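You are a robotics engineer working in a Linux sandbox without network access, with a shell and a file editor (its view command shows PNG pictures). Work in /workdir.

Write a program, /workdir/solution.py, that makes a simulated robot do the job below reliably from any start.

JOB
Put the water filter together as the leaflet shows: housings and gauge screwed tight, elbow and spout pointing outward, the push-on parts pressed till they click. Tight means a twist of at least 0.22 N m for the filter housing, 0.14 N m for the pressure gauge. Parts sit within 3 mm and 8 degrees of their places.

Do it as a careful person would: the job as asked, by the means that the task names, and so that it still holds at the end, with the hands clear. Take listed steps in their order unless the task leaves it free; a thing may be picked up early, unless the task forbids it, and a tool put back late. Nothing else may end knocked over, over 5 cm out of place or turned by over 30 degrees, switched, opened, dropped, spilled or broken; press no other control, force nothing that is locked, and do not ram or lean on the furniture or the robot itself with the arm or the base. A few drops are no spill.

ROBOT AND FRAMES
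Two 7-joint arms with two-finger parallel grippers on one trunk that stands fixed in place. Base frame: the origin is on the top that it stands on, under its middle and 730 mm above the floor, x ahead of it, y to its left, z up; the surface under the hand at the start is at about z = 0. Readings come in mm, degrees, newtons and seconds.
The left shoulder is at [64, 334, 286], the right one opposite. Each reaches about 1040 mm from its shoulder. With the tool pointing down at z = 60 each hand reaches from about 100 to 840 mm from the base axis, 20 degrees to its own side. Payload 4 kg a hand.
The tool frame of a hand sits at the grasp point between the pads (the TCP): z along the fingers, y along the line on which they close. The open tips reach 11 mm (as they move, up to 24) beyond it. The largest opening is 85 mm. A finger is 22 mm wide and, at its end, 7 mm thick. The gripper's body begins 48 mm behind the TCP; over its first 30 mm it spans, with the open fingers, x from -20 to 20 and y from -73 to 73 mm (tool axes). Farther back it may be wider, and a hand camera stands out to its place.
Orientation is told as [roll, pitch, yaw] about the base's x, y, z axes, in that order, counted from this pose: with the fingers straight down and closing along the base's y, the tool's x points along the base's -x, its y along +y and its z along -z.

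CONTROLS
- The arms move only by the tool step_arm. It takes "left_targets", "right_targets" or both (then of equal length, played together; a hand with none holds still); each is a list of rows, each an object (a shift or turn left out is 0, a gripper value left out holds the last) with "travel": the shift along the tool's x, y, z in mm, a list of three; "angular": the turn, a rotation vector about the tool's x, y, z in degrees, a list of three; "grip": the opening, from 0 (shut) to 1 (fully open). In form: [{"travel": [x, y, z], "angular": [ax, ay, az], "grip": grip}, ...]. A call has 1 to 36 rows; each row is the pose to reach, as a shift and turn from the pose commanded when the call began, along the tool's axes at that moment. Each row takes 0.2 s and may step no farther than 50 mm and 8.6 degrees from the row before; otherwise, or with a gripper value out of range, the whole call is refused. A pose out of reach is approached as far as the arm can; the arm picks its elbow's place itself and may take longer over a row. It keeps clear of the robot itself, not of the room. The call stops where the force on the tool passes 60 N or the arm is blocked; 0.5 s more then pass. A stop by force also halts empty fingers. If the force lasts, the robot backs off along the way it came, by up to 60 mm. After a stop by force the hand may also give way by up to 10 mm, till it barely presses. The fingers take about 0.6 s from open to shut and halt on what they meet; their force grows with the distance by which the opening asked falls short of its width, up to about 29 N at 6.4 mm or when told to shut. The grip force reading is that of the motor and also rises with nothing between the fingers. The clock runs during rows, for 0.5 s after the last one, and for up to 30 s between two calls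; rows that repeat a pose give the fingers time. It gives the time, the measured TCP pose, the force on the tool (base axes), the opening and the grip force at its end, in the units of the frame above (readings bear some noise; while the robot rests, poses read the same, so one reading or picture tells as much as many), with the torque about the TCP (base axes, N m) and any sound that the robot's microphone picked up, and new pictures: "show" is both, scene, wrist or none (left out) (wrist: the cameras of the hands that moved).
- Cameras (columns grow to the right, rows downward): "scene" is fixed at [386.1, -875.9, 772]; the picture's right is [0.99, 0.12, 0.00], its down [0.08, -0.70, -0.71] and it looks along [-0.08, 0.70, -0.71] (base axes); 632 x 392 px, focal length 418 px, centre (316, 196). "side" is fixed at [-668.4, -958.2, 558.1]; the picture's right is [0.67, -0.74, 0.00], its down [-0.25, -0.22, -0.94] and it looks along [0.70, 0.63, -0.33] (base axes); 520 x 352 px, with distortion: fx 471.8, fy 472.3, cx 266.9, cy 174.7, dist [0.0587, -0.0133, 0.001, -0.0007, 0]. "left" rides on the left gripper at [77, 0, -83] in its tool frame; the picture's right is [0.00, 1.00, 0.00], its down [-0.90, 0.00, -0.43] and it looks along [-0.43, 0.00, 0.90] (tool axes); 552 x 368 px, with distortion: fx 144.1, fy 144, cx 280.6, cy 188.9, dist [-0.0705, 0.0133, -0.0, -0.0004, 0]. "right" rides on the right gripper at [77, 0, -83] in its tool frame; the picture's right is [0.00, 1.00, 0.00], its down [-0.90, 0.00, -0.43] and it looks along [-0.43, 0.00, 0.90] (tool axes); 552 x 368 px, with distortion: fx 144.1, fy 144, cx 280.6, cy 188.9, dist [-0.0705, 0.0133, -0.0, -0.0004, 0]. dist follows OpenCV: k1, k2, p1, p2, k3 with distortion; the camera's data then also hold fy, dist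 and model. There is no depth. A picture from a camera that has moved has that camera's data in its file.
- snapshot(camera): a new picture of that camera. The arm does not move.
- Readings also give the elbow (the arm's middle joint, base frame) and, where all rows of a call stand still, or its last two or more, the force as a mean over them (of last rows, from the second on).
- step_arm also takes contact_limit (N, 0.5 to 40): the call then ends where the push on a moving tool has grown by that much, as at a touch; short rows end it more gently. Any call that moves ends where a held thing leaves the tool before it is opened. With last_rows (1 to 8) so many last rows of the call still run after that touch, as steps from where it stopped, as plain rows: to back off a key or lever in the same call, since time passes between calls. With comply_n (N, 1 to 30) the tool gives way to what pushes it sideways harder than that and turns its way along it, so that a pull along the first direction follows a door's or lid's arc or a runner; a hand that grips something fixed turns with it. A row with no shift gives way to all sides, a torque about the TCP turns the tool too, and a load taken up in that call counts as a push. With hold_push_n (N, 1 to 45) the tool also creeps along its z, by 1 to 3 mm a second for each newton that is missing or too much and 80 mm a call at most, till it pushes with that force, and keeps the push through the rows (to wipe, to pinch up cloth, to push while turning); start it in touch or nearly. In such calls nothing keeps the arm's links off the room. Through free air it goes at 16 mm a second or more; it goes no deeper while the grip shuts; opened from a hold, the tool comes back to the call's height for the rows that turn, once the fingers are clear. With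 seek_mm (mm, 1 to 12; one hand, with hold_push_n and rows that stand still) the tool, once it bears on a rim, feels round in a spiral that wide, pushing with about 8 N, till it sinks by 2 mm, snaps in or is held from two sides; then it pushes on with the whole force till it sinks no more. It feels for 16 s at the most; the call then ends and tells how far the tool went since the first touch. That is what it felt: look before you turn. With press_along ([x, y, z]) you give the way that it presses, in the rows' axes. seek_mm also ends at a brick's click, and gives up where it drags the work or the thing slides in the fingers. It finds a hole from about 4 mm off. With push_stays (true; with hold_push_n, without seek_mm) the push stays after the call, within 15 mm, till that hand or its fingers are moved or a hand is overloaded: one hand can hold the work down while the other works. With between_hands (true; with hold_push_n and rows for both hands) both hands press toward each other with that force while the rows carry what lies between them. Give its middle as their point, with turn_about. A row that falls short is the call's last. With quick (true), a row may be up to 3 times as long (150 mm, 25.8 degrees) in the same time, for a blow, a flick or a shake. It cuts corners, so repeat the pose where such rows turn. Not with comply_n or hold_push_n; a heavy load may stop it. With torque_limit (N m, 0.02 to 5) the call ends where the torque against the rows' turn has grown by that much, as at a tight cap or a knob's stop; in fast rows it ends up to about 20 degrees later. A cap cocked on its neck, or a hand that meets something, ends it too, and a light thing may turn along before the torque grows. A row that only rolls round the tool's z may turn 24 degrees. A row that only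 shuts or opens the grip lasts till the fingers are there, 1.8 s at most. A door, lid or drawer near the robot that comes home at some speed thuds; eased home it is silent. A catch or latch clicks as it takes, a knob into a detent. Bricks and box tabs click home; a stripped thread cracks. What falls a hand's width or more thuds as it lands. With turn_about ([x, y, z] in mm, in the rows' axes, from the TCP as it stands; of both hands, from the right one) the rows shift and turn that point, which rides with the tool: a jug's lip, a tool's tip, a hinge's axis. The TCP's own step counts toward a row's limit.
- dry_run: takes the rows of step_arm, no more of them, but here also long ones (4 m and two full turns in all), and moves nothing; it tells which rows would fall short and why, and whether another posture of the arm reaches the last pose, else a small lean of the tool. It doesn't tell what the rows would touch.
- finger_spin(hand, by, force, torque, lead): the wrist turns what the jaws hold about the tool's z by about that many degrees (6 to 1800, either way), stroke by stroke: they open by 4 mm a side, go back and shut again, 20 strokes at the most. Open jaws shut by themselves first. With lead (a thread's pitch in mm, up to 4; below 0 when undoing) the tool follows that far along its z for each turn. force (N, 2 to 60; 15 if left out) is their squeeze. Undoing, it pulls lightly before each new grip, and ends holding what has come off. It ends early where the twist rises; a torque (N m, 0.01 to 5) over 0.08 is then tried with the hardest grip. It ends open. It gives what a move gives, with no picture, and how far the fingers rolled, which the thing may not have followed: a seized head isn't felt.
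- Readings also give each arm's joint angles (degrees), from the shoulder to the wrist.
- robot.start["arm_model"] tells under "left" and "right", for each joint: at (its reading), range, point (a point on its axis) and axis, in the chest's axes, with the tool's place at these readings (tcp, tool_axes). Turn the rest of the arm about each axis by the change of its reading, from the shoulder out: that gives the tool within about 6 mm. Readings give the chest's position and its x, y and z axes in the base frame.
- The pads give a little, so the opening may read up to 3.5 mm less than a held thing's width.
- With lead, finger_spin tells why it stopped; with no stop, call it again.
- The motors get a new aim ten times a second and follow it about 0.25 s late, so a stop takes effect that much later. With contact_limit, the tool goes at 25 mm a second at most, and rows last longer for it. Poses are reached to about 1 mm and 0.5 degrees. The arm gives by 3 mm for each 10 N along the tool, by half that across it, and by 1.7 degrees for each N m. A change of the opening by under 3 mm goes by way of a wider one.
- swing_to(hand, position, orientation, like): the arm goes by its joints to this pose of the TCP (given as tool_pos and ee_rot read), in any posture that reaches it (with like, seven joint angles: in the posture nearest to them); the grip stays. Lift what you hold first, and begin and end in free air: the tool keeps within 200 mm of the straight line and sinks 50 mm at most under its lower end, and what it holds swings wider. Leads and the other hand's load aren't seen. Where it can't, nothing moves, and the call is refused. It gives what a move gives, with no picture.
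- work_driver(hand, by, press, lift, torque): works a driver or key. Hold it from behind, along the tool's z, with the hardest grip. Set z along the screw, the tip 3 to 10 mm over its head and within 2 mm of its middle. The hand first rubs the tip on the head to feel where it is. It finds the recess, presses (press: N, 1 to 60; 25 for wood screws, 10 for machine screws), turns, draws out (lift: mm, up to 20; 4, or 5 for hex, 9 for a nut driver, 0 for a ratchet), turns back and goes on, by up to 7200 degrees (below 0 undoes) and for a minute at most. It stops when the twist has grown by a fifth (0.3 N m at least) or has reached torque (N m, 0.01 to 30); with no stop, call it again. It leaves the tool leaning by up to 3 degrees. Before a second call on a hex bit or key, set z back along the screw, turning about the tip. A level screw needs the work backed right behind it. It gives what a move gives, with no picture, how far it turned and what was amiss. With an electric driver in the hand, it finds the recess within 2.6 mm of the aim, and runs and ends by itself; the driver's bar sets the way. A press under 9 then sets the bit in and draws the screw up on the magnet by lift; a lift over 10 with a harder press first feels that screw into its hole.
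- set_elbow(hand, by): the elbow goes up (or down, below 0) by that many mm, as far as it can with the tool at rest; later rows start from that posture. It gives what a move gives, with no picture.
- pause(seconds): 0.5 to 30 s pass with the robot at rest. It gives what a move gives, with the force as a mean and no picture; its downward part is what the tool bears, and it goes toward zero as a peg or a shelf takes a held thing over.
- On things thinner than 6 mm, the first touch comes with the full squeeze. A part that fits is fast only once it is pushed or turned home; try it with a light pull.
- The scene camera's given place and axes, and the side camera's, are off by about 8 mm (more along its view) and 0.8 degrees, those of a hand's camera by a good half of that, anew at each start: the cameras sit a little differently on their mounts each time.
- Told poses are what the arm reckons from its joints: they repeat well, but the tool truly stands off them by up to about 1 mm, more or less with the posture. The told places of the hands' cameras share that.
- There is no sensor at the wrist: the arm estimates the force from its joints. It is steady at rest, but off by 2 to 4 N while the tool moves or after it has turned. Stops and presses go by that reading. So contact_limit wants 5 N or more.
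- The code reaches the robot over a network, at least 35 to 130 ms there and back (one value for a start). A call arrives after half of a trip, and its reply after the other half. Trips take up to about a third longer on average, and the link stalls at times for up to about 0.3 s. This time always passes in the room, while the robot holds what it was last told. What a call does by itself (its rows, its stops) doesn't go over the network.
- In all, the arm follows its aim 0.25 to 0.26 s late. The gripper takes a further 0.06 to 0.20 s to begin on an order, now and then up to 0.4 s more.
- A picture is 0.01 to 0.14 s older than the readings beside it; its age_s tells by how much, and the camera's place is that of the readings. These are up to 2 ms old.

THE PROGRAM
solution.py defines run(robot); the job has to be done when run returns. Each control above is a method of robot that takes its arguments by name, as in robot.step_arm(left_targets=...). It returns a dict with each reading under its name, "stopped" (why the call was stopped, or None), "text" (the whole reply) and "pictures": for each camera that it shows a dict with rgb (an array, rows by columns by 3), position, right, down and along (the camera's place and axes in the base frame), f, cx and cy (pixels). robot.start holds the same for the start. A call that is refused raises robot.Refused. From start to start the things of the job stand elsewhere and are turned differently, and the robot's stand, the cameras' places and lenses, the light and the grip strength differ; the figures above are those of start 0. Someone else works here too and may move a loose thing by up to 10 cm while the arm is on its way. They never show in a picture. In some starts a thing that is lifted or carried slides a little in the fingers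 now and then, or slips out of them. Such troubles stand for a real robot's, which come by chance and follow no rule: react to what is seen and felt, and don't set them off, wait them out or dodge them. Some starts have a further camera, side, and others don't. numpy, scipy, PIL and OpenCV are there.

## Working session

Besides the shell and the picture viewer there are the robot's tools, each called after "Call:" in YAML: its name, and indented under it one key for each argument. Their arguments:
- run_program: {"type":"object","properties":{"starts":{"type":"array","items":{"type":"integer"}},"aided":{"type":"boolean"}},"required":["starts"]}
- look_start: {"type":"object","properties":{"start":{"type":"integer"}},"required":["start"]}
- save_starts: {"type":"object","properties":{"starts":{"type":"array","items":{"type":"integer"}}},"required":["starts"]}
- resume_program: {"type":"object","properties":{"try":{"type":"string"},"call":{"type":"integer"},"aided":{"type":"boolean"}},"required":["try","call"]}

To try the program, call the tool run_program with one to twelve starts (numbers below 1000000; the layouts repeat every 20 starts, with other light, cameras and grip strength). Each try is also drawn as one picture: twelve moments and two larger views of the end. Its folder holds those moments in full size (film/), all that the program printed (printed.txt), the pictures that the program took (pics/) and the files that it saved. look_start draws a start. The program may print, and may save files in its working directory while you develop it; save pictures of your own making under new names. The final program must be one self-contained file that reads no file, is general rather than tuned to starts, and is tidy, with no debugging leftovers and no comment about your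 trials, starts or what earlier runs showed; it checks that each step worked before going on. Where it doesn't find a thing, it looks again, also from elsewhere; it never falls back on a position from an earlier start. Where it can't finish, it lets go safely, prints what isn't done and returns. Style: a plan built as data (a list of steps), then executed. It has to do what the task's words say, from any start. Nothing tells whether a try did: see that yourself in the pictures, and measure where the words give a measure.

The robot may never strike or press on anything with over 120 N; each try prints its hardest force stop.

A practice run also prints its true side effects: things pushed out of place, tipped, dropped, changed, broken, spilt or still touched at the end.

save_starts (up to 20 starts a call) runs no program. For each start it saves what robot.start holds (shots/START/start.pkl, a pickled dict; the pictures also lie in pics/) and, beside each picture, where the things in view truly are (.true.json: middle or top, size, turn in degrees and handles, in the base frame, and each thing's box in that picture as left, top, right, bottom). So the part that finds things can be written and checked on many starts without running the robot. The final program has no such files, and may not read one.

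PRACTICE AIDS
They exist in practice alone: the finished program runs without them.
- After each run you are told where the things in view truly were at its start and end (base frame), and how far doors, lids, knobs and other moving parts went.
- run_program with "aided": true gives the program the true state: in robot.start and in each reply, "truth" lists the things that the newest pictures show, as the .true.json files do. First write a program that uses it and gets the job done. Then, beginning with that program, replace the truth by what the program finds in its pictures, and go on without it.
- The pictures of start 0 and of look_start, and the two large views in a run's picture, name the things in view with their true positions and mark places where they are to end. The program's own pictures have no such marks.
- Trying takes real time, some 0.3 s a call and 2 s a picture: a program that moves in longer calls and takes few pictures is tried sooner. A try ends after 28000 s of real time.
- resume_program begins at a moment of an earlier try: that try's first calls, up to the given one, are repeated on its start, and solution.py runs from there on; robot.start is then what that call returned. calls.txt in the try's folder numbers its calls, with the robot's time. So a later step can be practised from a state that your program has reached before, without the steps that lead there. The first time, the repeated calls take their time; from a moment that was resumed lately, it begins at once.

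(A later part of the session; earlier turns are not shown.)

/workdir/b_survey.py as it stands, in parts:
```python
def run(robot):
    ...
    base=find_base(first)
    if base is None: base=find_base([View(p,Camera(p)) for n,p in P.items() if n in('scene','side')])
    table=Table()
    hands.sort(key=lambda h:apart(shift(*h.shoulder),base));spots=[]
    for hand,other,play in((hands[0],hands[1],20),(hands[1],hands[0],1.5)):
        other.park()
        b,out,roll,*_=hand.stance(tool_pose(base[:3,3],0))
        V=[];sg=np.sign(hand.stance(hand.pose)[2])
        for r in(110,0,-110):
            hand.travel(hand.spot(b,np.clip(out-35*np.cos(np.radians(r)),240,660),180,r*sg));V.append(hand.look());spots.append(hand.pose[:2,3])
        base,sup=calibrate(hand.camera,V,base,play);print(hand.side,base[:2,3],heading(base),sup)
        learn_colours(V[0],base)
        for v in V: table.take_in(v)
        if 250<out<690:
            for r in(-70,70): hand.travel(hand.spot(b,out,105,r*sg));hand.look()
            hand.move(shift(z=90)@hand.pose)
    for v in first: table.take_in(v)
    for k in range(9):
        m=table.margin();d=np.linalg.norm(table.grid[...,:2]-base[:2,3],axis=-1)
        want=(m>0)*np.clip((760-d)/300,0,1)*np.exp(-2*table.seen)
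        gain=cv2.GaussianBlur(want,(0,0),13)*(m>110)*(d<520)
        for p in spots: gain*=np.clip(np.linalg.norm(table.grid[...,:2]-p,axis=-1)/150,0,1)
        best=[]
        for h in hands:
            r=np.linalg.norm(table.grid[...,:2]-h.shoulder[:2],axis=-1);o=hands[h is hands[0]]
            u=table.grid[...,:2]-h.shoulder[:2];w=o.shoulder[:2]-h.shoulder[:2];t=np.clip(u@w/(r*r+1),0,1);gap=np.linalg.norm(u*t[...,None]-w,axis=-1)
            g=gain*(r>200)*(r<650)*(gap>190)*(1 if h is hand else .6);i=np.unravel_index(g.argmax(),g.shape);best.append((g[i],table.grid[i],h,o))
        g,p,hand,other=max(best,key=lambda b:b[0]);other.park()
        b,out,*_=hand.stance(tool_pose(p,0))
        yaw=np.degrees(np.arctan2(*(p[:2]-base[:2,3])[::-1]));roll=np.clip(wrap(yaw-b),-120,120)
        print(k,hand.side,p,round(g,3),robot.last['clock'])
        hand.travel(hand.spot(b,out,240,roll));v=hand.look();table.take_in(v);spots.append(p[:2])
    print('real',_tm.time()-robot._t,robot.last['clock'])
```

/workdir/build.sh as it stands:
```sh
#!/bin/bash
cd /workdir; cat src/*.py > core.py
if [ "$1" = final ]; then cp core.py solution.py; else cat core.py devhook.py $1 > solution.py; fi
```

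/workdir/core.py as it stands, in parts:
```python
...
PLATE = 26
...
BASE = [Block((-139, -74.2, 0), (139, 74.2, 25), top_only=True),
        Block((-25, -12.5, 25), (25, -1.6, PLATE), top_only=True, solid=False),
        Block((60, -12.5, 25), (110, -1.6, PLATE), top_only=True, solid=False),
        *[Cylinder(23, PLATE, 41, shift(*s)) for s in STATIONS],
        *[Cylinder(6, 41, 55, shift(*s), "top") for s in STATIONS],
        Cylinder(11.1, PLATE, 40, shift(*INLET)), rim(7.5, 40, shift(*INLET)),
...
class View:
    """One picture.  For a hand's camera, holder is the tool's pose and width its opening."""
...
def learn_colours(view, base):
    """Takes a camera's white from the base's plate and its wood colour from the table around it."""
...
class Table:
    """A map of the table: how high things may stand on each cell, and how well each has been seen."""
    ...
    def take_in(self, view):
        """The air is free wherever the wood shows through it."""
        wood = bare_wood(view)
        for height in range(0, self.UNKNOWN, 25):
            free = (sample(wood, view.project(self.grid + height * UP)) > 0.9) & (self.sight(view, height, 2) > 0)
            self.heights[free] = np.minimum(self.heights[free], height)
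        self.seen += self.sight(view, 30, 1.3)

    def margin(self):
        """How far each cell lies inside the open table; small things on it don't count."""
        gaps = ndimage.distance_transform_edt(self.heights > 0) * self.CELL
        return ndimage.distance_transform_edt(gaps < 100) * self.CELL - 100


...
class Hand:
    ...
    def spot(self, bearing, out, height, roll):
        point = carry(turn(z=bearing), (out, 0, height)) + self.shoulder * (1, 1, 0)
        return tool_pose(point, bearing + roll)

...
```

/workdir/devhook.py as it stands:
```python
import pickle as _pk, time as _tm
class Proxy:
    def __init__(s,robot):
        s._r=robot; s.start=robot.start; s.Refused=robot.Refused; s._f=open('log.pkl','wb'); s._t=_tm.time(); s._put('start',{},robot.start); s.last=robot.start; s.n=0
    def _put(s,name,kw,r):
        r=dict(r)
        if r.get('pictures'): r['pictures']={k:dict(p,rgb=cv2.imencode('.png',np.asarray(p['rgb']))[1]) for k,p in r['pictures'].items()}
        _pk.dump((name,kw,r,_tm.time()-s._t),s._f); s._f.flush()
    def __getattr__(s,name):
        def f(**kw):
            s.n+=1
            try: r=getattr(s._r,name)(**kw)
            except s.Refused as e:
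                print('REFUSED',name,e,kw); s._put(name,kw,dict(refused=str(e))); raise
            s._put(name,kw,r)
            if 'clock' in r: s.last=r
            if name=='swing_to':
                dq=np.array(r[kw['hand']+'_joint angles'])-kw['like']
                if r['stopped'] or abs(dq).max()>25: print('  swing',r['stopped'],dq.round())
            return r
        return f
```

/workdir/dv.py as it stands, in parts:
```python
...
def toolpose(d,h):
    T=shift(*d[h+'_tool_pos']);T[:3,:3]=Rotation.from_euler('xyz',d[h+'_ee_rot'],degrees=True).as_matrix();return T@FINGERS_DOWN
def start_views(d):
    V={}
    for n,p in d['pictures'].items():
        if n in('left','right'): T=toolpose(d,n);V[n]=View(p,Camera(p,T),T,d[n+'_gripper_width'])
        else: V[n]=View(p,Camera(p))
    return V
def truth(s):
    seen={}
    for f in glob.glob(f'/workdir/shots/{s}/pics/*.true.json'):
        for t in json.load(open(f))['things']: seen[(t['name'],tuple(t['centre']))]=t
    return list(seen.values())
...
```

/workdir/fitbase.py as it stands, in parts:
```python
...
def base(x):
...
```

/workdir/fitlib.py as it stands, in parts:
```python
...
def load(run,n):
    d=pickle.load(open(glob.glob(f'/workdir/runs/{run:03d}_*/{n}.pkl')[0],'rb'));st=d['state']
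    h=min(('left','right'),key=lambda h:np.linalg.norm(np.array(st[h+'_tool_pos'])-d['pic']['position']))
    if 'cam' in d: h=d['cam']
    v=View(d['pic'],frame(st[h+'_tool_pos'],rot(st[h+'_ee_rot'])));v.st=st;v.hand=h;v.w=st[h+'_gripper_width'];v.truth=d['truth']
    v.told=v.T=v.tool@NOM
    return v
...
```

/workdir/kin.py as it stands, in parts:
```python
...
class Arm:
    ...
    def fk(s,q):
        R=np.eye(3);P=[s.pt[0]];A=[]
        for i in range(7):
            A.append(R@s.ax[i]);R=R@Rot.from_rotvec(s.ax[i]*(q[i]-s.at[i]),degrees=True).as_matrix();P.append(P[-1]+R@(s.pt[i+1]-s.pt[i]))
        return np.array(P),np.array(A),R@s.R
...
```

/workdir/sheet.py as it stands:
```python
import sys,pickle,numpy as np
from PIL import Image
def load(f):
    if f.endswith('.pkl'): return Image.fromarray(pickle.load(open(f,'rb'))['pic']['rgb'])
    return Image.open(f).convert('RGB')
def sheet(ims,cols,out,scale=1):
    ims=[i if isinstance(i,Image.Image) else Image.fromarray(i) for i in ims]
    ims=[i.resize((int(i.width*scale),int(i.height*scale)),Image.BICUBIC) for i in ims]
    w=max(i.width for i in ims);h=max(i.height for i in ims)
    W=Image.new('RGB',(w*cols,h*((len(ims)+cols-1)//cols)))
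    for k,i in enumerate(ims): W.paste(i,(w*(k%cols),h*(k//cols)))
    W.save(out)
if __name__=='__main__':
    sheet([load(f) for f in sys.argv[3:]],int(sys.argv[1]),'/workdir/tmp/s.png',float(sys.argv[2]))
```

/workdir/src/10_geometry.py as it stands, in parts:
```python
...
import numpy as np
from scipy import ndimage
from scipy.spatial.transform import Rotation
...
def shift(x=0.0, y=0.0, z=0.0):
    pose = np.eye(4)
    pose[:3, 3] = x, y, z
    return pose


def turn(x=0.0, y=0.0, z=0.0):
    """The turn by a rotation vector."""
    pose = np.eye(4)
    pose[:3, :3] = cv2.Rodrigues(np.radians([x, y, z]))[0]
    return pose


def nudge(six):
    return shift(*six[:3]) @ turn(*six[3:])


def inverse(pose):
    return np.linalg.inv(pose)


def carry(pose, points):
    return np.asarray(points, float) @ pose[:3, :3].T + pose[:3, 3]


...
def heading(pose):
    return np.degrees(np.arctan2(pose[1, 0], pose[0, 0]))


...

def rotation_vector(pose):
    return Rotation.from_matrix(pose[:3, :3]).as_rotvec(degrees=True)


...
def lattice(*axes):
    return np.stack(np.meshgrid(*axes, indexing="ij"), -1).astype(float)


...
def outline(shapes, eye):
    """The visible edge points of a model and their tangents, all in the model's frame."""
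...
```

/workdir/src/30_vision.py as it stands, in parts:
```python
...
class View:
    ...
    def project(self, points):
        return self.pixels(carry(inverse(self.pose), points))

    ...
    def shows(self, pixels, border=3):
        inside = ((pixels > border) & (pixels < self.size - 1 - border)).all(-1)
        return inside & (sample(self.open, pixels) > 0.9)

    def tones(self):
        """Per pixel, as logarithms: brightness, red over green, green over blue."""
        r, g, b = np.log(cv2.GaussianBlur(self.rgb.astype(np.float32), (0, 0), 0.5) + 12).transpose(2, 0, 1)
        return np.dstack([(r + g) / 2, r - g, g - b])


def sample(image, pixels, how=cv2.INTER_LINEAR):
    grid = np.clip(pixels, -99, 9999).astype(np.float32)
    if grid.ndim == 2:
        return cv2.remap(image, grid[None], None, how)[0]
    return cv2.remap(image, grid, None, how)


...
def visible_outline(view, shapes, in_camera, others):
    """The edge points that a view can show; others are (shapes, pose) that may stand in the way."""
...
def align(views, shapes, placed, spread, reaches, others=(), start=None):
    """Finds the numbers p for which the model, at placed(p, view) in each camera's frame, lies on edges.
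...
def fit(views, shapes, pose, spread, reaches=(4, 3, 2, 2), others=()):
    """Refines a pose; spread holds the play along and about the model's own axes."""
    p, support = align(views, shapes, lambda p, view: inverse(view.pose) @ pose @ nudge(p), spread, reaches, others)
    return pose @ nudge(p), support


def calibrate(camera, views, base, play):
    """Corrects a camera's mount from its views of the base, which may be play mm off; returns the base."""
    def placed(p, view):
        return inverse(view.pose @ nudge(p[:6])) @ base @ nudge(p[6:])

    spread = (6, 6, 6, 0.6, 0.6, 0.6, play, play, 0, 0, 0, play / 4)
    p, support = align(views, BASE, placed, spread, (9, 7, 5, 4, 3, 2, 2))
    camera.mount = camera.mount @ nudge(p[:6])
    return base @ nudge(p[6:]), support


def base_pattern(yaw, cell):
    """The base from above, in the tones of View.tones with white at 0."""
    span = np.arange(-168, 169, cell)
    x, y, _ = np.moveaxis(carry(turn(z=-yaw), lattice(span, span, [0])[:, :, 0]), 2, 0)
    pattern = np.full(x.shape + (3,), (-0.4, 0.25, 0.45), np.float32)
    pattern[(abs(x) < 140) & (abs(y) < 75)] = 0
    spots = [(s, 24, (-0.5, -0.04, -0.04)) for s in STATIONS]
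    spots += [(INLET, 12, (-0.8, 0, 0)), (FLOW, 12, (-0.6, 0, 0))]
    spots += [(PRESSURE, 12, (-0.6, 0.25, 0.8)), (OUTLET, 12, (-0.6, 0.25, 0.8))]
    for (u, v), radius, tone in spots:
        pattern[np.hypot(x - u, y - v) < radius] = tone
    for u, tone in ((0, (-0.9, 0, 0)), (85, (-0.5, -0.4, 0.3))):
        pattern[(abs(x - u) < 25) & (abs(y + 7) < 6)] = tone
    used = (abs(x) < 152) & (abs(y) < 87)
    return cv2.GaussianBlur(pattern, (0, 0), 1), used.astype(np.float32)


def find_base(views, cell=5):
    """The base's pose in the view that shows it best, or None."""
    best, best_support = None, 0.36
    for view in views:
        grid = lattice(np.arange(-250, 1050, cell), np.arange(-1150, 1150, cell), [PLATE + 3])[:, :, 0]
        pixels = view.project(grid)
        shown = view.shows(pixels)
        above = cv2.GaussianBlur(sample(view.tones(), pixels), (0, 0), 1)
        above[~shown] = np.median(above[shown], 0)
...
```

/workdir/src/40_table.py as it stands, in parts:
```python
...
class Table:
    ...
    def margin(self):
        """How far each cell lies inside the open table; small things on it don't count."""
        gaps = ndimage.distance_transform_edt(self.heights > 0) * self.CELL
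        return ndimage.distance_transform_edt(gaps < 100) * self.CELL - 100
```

Call:
run_program:
  starts: [20,24]
  aided: true

```text
start 20: the program crashed; ended at 84 s after 30 calls; force stops 0; side effects: none; picture: runs/008_start20/film.png
truly, at the start (base frame, mm): filter base middle [283.0, -129.0, 28.0], turned -90.0 degrees; sealing ring middle [210.0, 235.0, 19.0], turned 89.0 degrees; white cartridge middle [369.0, 322.0, 49.0], turned 127.0 degrees; centering cap middle [125.0, 163.0, 8.0], turned 114.0 degrees; sealing ring middle [209.0, 155.0, 19.0], turned 89.0 degrees; black cartridge middle [385.0, 141.0, 49.0], turned 9.0 degrees; centering cap middle [294.0, 266.0, 8.0], turned -4.0 degrees; sealing ring middle [208.0, 75.0, 19.0], turned 89.0 degrees; green cartridge middle [361.0, 72.0, 49.0], turned -62.0 degrees; centering cap middle [289.0, 63.0, 8.0], turned 12.0 degrees; inlet screen middle [434.0, -252.0, 12.0], turned 129.0 degrees; spout collar middle [351.0, -431.0, 4.0], turned 11.0 degrees; filter housing middle [507.0, -293.0, 62.0], turned -7.0 degrees; filter housing middle [554.0, -408.0, 62.0], turned 14.0 degrees; filter housing middle [128.0, -529.0, 62.0], turned -110.0 degrees; inlet elbow middle [183.0, -391.0, 20.0], turned -178.0 degrees
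truly, at the end (base frame, mm): filter base middle [283.0, -129.0, 28.0], turned -90.0 degrees; sealing ring middle [210.0, 235.0, 19.0], turned 89.0 degrees; white cartridge middle [369.0, 322.0, 49.0], turned 127.0 degrees; centering cap middle [125.0, 163.0, 8.0], turned 114.0 degrees; sealing ring middle [209.0, 155.0, 19.0], turned 89.0 degrees; black cartridge middle [385.0, 141.0, 49.0], turned 9.0 degrees; centering cap middle [294.0, 266.0, 8.0], turned -4.0 degrees; sealing ring middle [208.0, 75.0, 19.0], turned 89.0 degrees; green cartridge middle [361.0, 72.0, 49.0], turned -62.0 degrees; centering cap middle [289.0, 63.0, 8.0], turned 12.0 degrees; inlet screen middle [434.0, -252.0, 12.0], turned 129.0 degrees; spout collar middle [351.0, -431.0, 4.0], turned 11.0 degrees; filter housing middle [507.0, -293.0, 62.0], turned -7.0 degrees; filter housing middle [554.0, -408.0, 62.0], turned 14.0 degrees; filter housing middle [128.0, -529.0, 62.0], turned -110.0 degrees; inlet elbow middle [183.0, -391.0, 20.0], turned -178.0 degrees
right [ 276.69527145 -131.19845018] -91.14335268121302 0.4210821353785586
left [ 283.0864223  -129.24543106] -90.27070437237235 0.8035749238924882
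0 left [-70. -50.   0.] 0.601 84.1
REFUSED swing_to it found no way there; nothing moved {'hand': 'left', 'position': [-70.00000000000009, -49.99999999999994, 240.0], 'orientation': [6.3611093629270335e-15, 1.2722218725854067e-14, -12.649641655704375], 'like': [108.86797433913237, 16.558409635289678, 0.0, 99.79925855889874, 0.0, 63.64233180581161, 83.78166731657198]}
Traceback (most recent call last):
  File "solution.py", line 651, in run
    hand.travel(hand.spot(b,out,240,roll));v=hand.look();table.take_in(v);spots.append(p[:2])
    ~~~~~~~~~~~^^^^^^^^^^^^^^^^^^^^^^^^^^^
  File "solution.py", line 569, in travel
    self.swing(goal)
    ~~~~~~~~~~^^^^^^
  File "solution.py", line 558, in swing
    self.note(self.robot.swing_to(hand=self.side, position=goal[:3, 3].tolist(), orientation=angles.tolist(),
              ~~~~~~~~~~~~~~~~~~~^^^^^^^^^^^^^^^^^^^^^^^^^^^^^^^^^^^^^^^^^^^^^^^^^^^^^^^^^^^^^^^^^^^^^^^^^^^^
  File "solution.py", line 606, in f
    try: r=getattr(s._r,name)(**kw)
           ~~~~~~~~~~~~~~~~~~^^^^^^
Refused: it found no way there; nothing moved

start 24: the program ran to its end; ended at 162 s after 58 calls; force stops 0; side effects: none; picture: runs/008_start24/film.png
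truly, at the start (base frame, mm): filter base middle [532.0, -127.0, 28.0], turned 179.0 degrees; sealing ring middle [776.0, -474.0, 19.0], turned -43.0 degrees; white cartridge middle [538.0, -573.0, 49.0], turned -45.0 degrees; centering cap middle [381.0, -329.0, 8.0], turned -137.0 degrees; sealing ring middle [718.0, -419.0, 19.0], turned -43.0 degrees; black cartridge middle [484.0, -528.0, 49.0], turned 12.0 degrees; centering cap middle [600.0, -490.0, 8.0], turned -6.0 degrees; sealing ring middle [660.0, -364.0, 19.0], turned -43.0 degrees; green cartridge middle [468.0, -446.0, 49.0], turned 103.0 degrees; centering cap middle [809.0, -242.0, 8.0], turned 127.0 degrees; inlet screen middle [365.0, -267.0, 12.0], turned 154.0 degrees; spout collar middle [110.0, -7.0, 4.0], turned -106.0 degrees; filter housing middle [109.0, -209.0, 62.0], turned -96.0 degrees; filter housing middle [231.0, -332.0, 62.0], turned -80.0 degrees; filter housing middle [376.0, 46.0, 62.0], turned 110.0 degrees; inlet elbow middle [315.0, 126.0, 20.0], turned -40.0 degrees
truly, at the end (base frame, mm): filter base middle [532.0, -127.0, 28.0], turned 179.0 degrees; sealing ring middle [776.0, -474.0, 19.0], turned -43.0 degrees; white cartridge middle [538.0, -573.0, 49.0], turned -45.0 degrees; centering cap middle [381.0, -329.0, 8.0], turned -137.0 degrees; sealing ring middle [718.0, -419.0, 19.0], turned -43.0 degrees; black cartridge middle [484.0, -528.0, 49.0], turned 12.0 degrees; centering cap middle [600.0, -490.0, 8.0], turned -6.0 degrees; sealing ring middle [660.0, -364.0, 19.0], turned -43.0 degrees; green cartridge middle [468.0, -446.0, 49.0], turned 103.0 degrees; centering cap middle [809.0, -242.0, 8.0], turned 127.0 degrees; inlet screen middle [365.0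, -267.0, 12.0], turned 154.0 degrees; spout collar middle [110.0, -7.0, 4.0], turned -106.0 degrees; filter housing middle [109.0, -209.0, 62.0], turned -96.0 degrees; filter housing middle [231.0, -332.0, 62.0], turned -80.0 degrees; filter housing middle [376.0, 46.0, 62.0], turned 110.0 degrees; inlet elbow middle [315.0, 126.0, 20.0], turned -40.0 degrees
right [ 531.28563032 -126.43933313] 178.9935734669065 0.5875991576476219
left [ 531.0404884 -126.0536172] 179.63981952756296 0.7328640259802176
0 left [200.  70.   0.] 0.382 88.6
1 right [ 690. -480.    0.] 0.228 108.0
2 right [  70. -130.    0.] 0.11 111.4
3 right [250. 280.   0.] 0.098 122.8
4 right [ 700. -330.    0.] 0.072 127.9
5 right [ 200. -480.    0.] 0.071 135.0
6 right [ 640. -620.    0.] 0.036 141.4
7 right [30. 10.  0.] 0.022 146.6
8 right [460. 100.   0.] 0.015 157.3
real 111.69421529769897 162.0
```

```bash
cd /workdir && cat >> dv.py <<'E'
def log(run):
    f=open(sorted(glob.glob(f'/workdir/runs/{run}/log.pkl'))[-1],'rb');L=[]
    while True:
        try: e=pickle.load(f)
        except Exception: return L
        for p in (e[2].get('pictures') or {}).values(): p['rgb']=cv2.imdecode(p['rgb'],-1)
        L.append(e)
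def log_views(L,cams=None):
    st=L[0][2];V=start_views(st);cams=cams or {n:v.camera for n,v in V.items()};out=[];last=st
    for i,(name,kw,r,t) in enumerate(L):
        if 'clock' in r: last=r
        for n,p in (r.get('pictures') or {}).items():
            v=View(p,cams[n],toolpose(last,n),last[n+'_gripper_width']) if n in('left','right') else View(p,cams[n]);v.name=n;v.i=i;v.truth=r.get('truth');out.append(v)
    return out
E
python3 - <<'E'
from dv import *
L=log('008_start20')
print([(n[:2],r.get('clock'),round(t)) for n,k,r,t in L])
V=log_views(L)
sheet([v.rgb for v in V if v.name in('left','right')],4,'tmp/s.png',.9)
E
ls -l --time-style=full-iso runs/008*/ | grep -E "log|sol|print|film.png"
```

```text
[('st', 0.0, 0), ('sw', 10.3, 11), ('sw', 14.8, 13), ('sw', 18.9, 15), ('sn', None, 16), ('sw', 25.3, 19), ('sn', None, 20), ('sw', 31.8, 23), ('sn', None, 24), ('sw', 35.3, 26), ('sn', None, 27), ('sw', 43.2, 30), ('sn', None, 31), ('st', 44.5, 32), ('sw', 46.7, 33), ('sw', 48.8, 34), ('sw', 51.0, 35), ('sw', 53.6, 37), ('sw', 56.2, 38), ('sw', 59.0, 40), ('sn', None, 40), ('sw', 65.4, 43), ('sn', None, 44), ('sw', 71.8, 47), ('sn', None, 48), ('sw', 75.1, 50), ('sn', None, 50), ('sw', 83.0, 54), ('sn', None, 55), ('st', 84.1, 56), ('sw', None, 56)]
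-rw-r--r-- 1 agent agent 1695763 1970-01-01 00:00:00.000000000 +0000 film.png
-rw-r--r-- 1 agent agent 4370214 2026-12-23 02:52:54.796487910 +0000 log.pkl
-rw-r--r-- 1 agent agent    1793 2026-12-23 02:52:54.796487910 +0000 printed.txt
-rw-r--r-- 1 agent agent   30047 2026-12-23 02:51:57.606364522 +0000 solution.py
-rw-r--r-- 1 agent agent 1663175 1970-01-01 00:00:00.000000000 +0000 film.png
-rw-r--r-- 1 agent agent 6535649 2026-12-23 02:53:49.847194796 +0000 log.pkl
-rw-r--r-- 1 agent agent     516 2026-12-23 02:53:50.051194787 +0000 printed.txt
-rw-r--r-- 1 agent agent   30047 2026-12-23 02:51:57.497379979 +0000 solution.py
```

View /workdir/tmp/s.png

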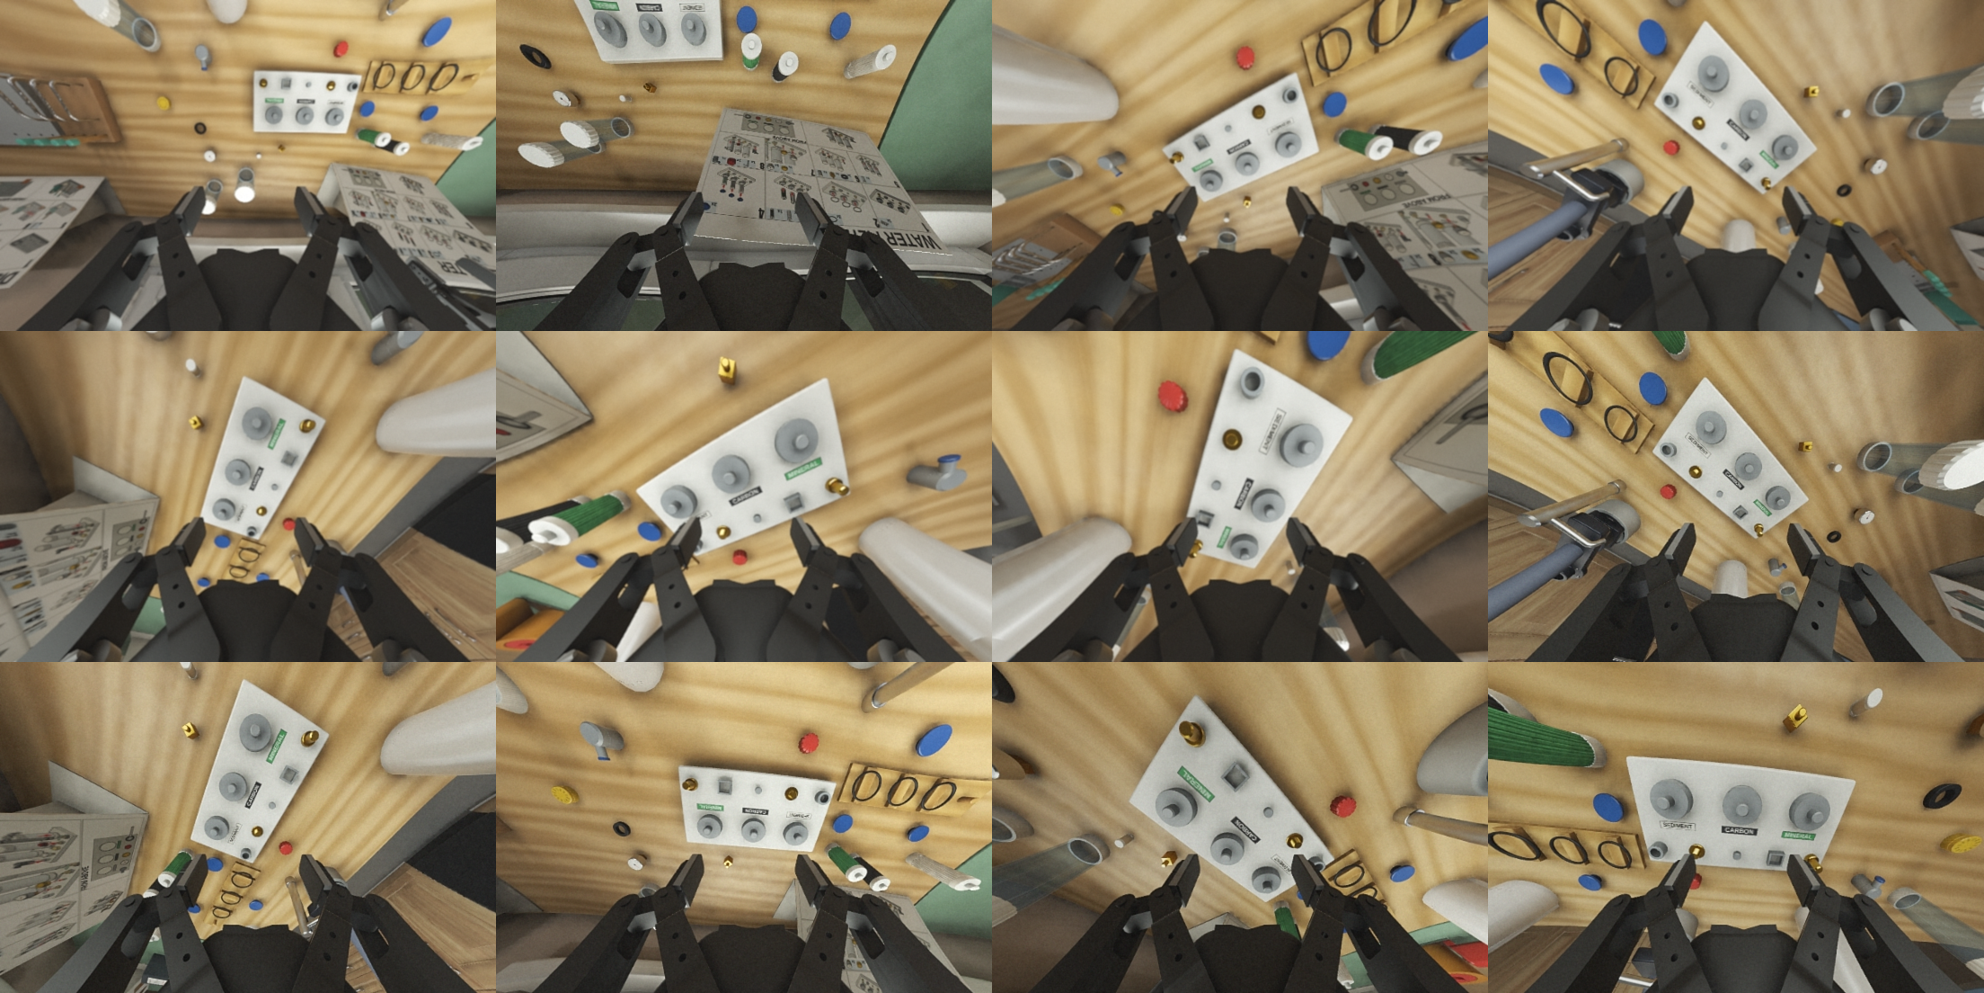

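```bash
cd /workdir && python3 - <<'E'
import re
s=open('src/30_vision.py').read()
a=s.index('def calibrate(');b=s.index('def base_pattern(');c=s.index('def find_base(')
s=s[:a]+s[b:c]+'''def spot_base(view, near=None, cell=5):
    """The pose at which a view shows the base, and how well its edges bear that out."""
    if near is None:
        spans, yaws = (np.arange(-250, 1050, cell), np.arange(-1150, 1150, cell)), range(0, 360, 6)
    else:
        spans, yaws = near[:2, 3:] + np.arange(-240, 241, cell), heading(near) + np.arange(-4, 5, 2)
    grid = lattice(*spans, [PLATE + 3])[:, :, 0]
    pixels = view.project(grid)
    shown = view.shows(pixels)
    if not shown.any():
        return near, 0
    above = cv2.GaussianBlur(sample(view.tones(), pixels), (0, 0), 1)
    above[~shown] = np.median(above[shown], 0)
    gain = np.float32([1, 2, 1.5])
    above = (above - above.mean((0, 1))) * gain
    guesses, fits = [], []
    for yaw in yaws:
        pattern, used = base_pattern(yaw, cell)
        pattern = (pattern - pattern[used > 0].mean(0)) * used[..., None] * gain
        match = sum(cv2.filter2D(above[..., k], -1, pattern[..., k]) for k in range(3))
        power = cv2.filter2D((above ** 2).sum(2), -1, used)
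        power -= (cv2.filter2D(above, -1, used) ** 2).sum(2) / used.sum()
        match /= np.sqrt(np.maximum(power, 0) + 0.03 * used.sum())
        at = np.unravel_index(match.argmax(), match.shape)
        guesses.append((match[at], *grid[at][:2], yaw))
    for _, x, y, yaw in sorted(guesses)[-4:]:
        pose, support = fit([view], BASE, shift(x, y) @ turn(z=yaw), (15, 15, 8, 1, 1, 5), (5, 4, 3, 2, 2))
        in_camera = inverse(view.pose) @ pose
        whole = len(outline(BASE, inverse(in_camera)[:3, 3])[0])
        fits.append((pose, support * np.sqrt(len(visible_outline(view, BASE, in_camera, ())[0]) / whole)))
    return max(fits, key=lambda found: found[1])


def find_base(views):
    """The base's pose in the view that shows it best, or None."""
    pose, support = max(map(spot_base, views), key=lambda found: found[1])
    return upright(pose) if support > 0.36 else None


def calibrate(camera, views, base):
    """Corrects a camera's mount from its views of the base; returns the base's pose and the edges' support."""
    def placed(p, view):
        return inverse(view.pose @ nudge(p[:6])) @ base @ nudge(p[6:])

    def misfit(p):
        corners = lattice((-140, 140), (-75, 75), [PLATE])
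        gaps = [carry(placed(p, view), corners) - carry(inverse(view.pose) @ pose, corners)
                for view, pose, support in spotted if support > 0.36]
        return np.r_[np.ravel(gaps), p / np.maximum(spread, 0.01)]

    spread = (6, 6, 6, 0.6, 0.6, 0.6, 20, 20, 0, 0, 0, 5)
    spotted = [(view, *spot_base(view, base)) for view in views]
    p, support = align(views, BASE, placed, spread, (4, 3, 2, 2), start=optimize.least_squares(misfit, np.zeros(12)).x)
    camera.mount = camera.mount @ nudge(p[:6])
    return base @ nudge(p[6:]), support


'''
open('src/30_vision.py','w').write(s)
s=open('src/10_geometry.py').read()
s=s.replace('from scipy import ndimage','from scipy import ndimage, optimize')
s=s.replace('''def rotation_vector(''','''def upright(pose):
    """The same place and heading, standing on the table."""
    return shift(*pose[:2, 3]) @ turn(z=heading(pose))


def rotation_vector(''')
open('src/10_geometry.py','w').write(s)
E
./build.sh b_survey.py
cat > t3.py <<'E'
from dv import *
ims=[]
for run in sys.argv[1:]:
    L=log(run);s=int(run.split('start')[1]);V=log_views(L)
    b=[t for t in truth(s%20) if 'base' in t['name']][0];B=shift(*b['centre'][:2])@turn(z=b['yaw'])
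    T=Table()
    for h in('left','right'):
        W=[v for v in V if v.name==h and v.i>0];C=[v for v in W if abs(v.holder[2,3]-180)<3];N=[v for v in W if abs(v.holder[2,3]-105)<3]
        m0=W[0].camera.mount;t=time.time()
        B1,sup=calibrate(W[0].camera,C,B@shift(8,-9)@turn(z=1.5));m1=W[0].camera.mount;t=time.time()-t
        six=lambda M:np.r_[M[:3,3],rotation_vector(M)]
        o=f'{s} {h} {sup:.2f} base {six(inverse(B)@B1)[[0,1,5]]} mount {six(inverse(m0)@m1)}'
        if N: B2,sup=calibrate(W[0].camera,C+N,B1);o+=f' more {six(inverse(m1)@W[0].camera.mount)}'
        print(o,round(t,1));learn_colours(C[0],B1)
    for v in V:
        if v.name in('left','right'): T.take_in(v)
    im=np.dstack([T.heights/300*255,(T.margin()>110)*150,np.clip(T.seen*60,0,255)]).astype(np.uint8)[::-1,::-1]
    ims.append(im)
sheet(ims,2 if len(ims)<5 else 4,'tmp/s.png',2.5 if len(ims)<5 else 1.8)
E
python3 t3.py 008_start20 008_start24
```

```text
20 left 0.80 base [0.2  0.1  0.07] mount [-3.01  2.04  1.12 -0.24  0.3  -0.38] more [-0.18  0.25  0.15  0.06 -0.04  0.28] 1.1
20 right 0.74 base [ 0.38 -0.24  0.24] mount [ 1.11  8.71 -3.22 -0.16  0.27 -0.45] more [ 0.07 -0.81 -0.14 -0.16  0.03 -0.15] 0.6
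24 left 0.74 base [ 0.91 -0.97  1.11] mount [-0.43  4.9   2.72  0.33  0.75 -1.08] more [-1.69 -0.59  0.12 -0.1   0.26  0.45] 0.7
24 right 0.59 base [ 0.73 -0.55 -0.01] mount [ 1.31 -1.33  2.29 -0.42 -0.03 -0.12] more [-0.47 -0.34 -0.29 -0.1   0.08  0.11] 0.7
```

View /workdir/tmp/s.png

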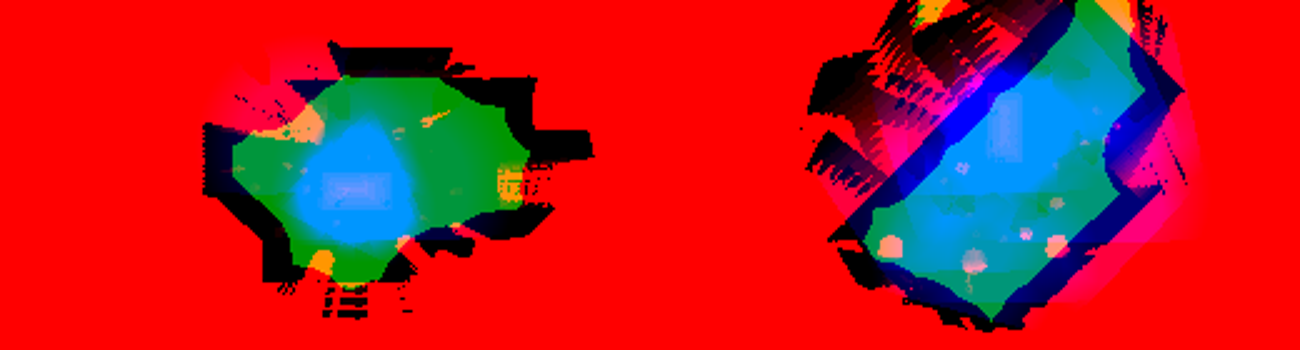

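```bash
cd /workdir && python3 - <<'E'
s=open('src/40_table.py').read()
a=s.index('        gaps = ndimage.distance')
s=s[:a]+'''        patches, _ = ndimage.label(ndimage.binary_opening(self.heights == 0, np.ones((3, 3))))
        top = patches == 1 + np.bincount(patches.ravel(), minlength=2)[1:].argmax()
        top = ndimage.binary_fill_holes(ndimage.binary_closing(top, iterations=3))
        return ndimage.distance_transform_edt(top) * self.CELL


'''
open('src/40_table.py','w').write(s)
s=open('b_survey.py').read()
s=s.replace("for r in(110,0,-110):","for r,o in((110,60),(0,-100),(-110,60)):").replace("hand.spot(b,np.clip(out-35","hand.spot(b+np.degrees(o/np.clip(out,240,660)),np.clip(out-20")
s=s.replace("calibrate(hand.camera,V,base,play);print(hand.side,base[:2,3],heading(base),sup)","calibrate(hand.camera,V,base);print(hand.side,round(sup,2))")
s=s.replace("*(d<520)","*(d<520)*(np.linalg.norm(table.grid[...,:2],axis=-1)>150)").replace("        print(k,hand.side,p,round(g,3),robot.last['clock'])\n","").replace("range(9)","range(7)").replace("print('real',_tm.time()-robot._t,","print('real',round(_tm.time()-robot._t),")
open('b_survey.py','w').write(s)
E
./build.sh b_survey.py; python3 t3.py 008_start20 >/dev/null
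```

```text
(no output)
```

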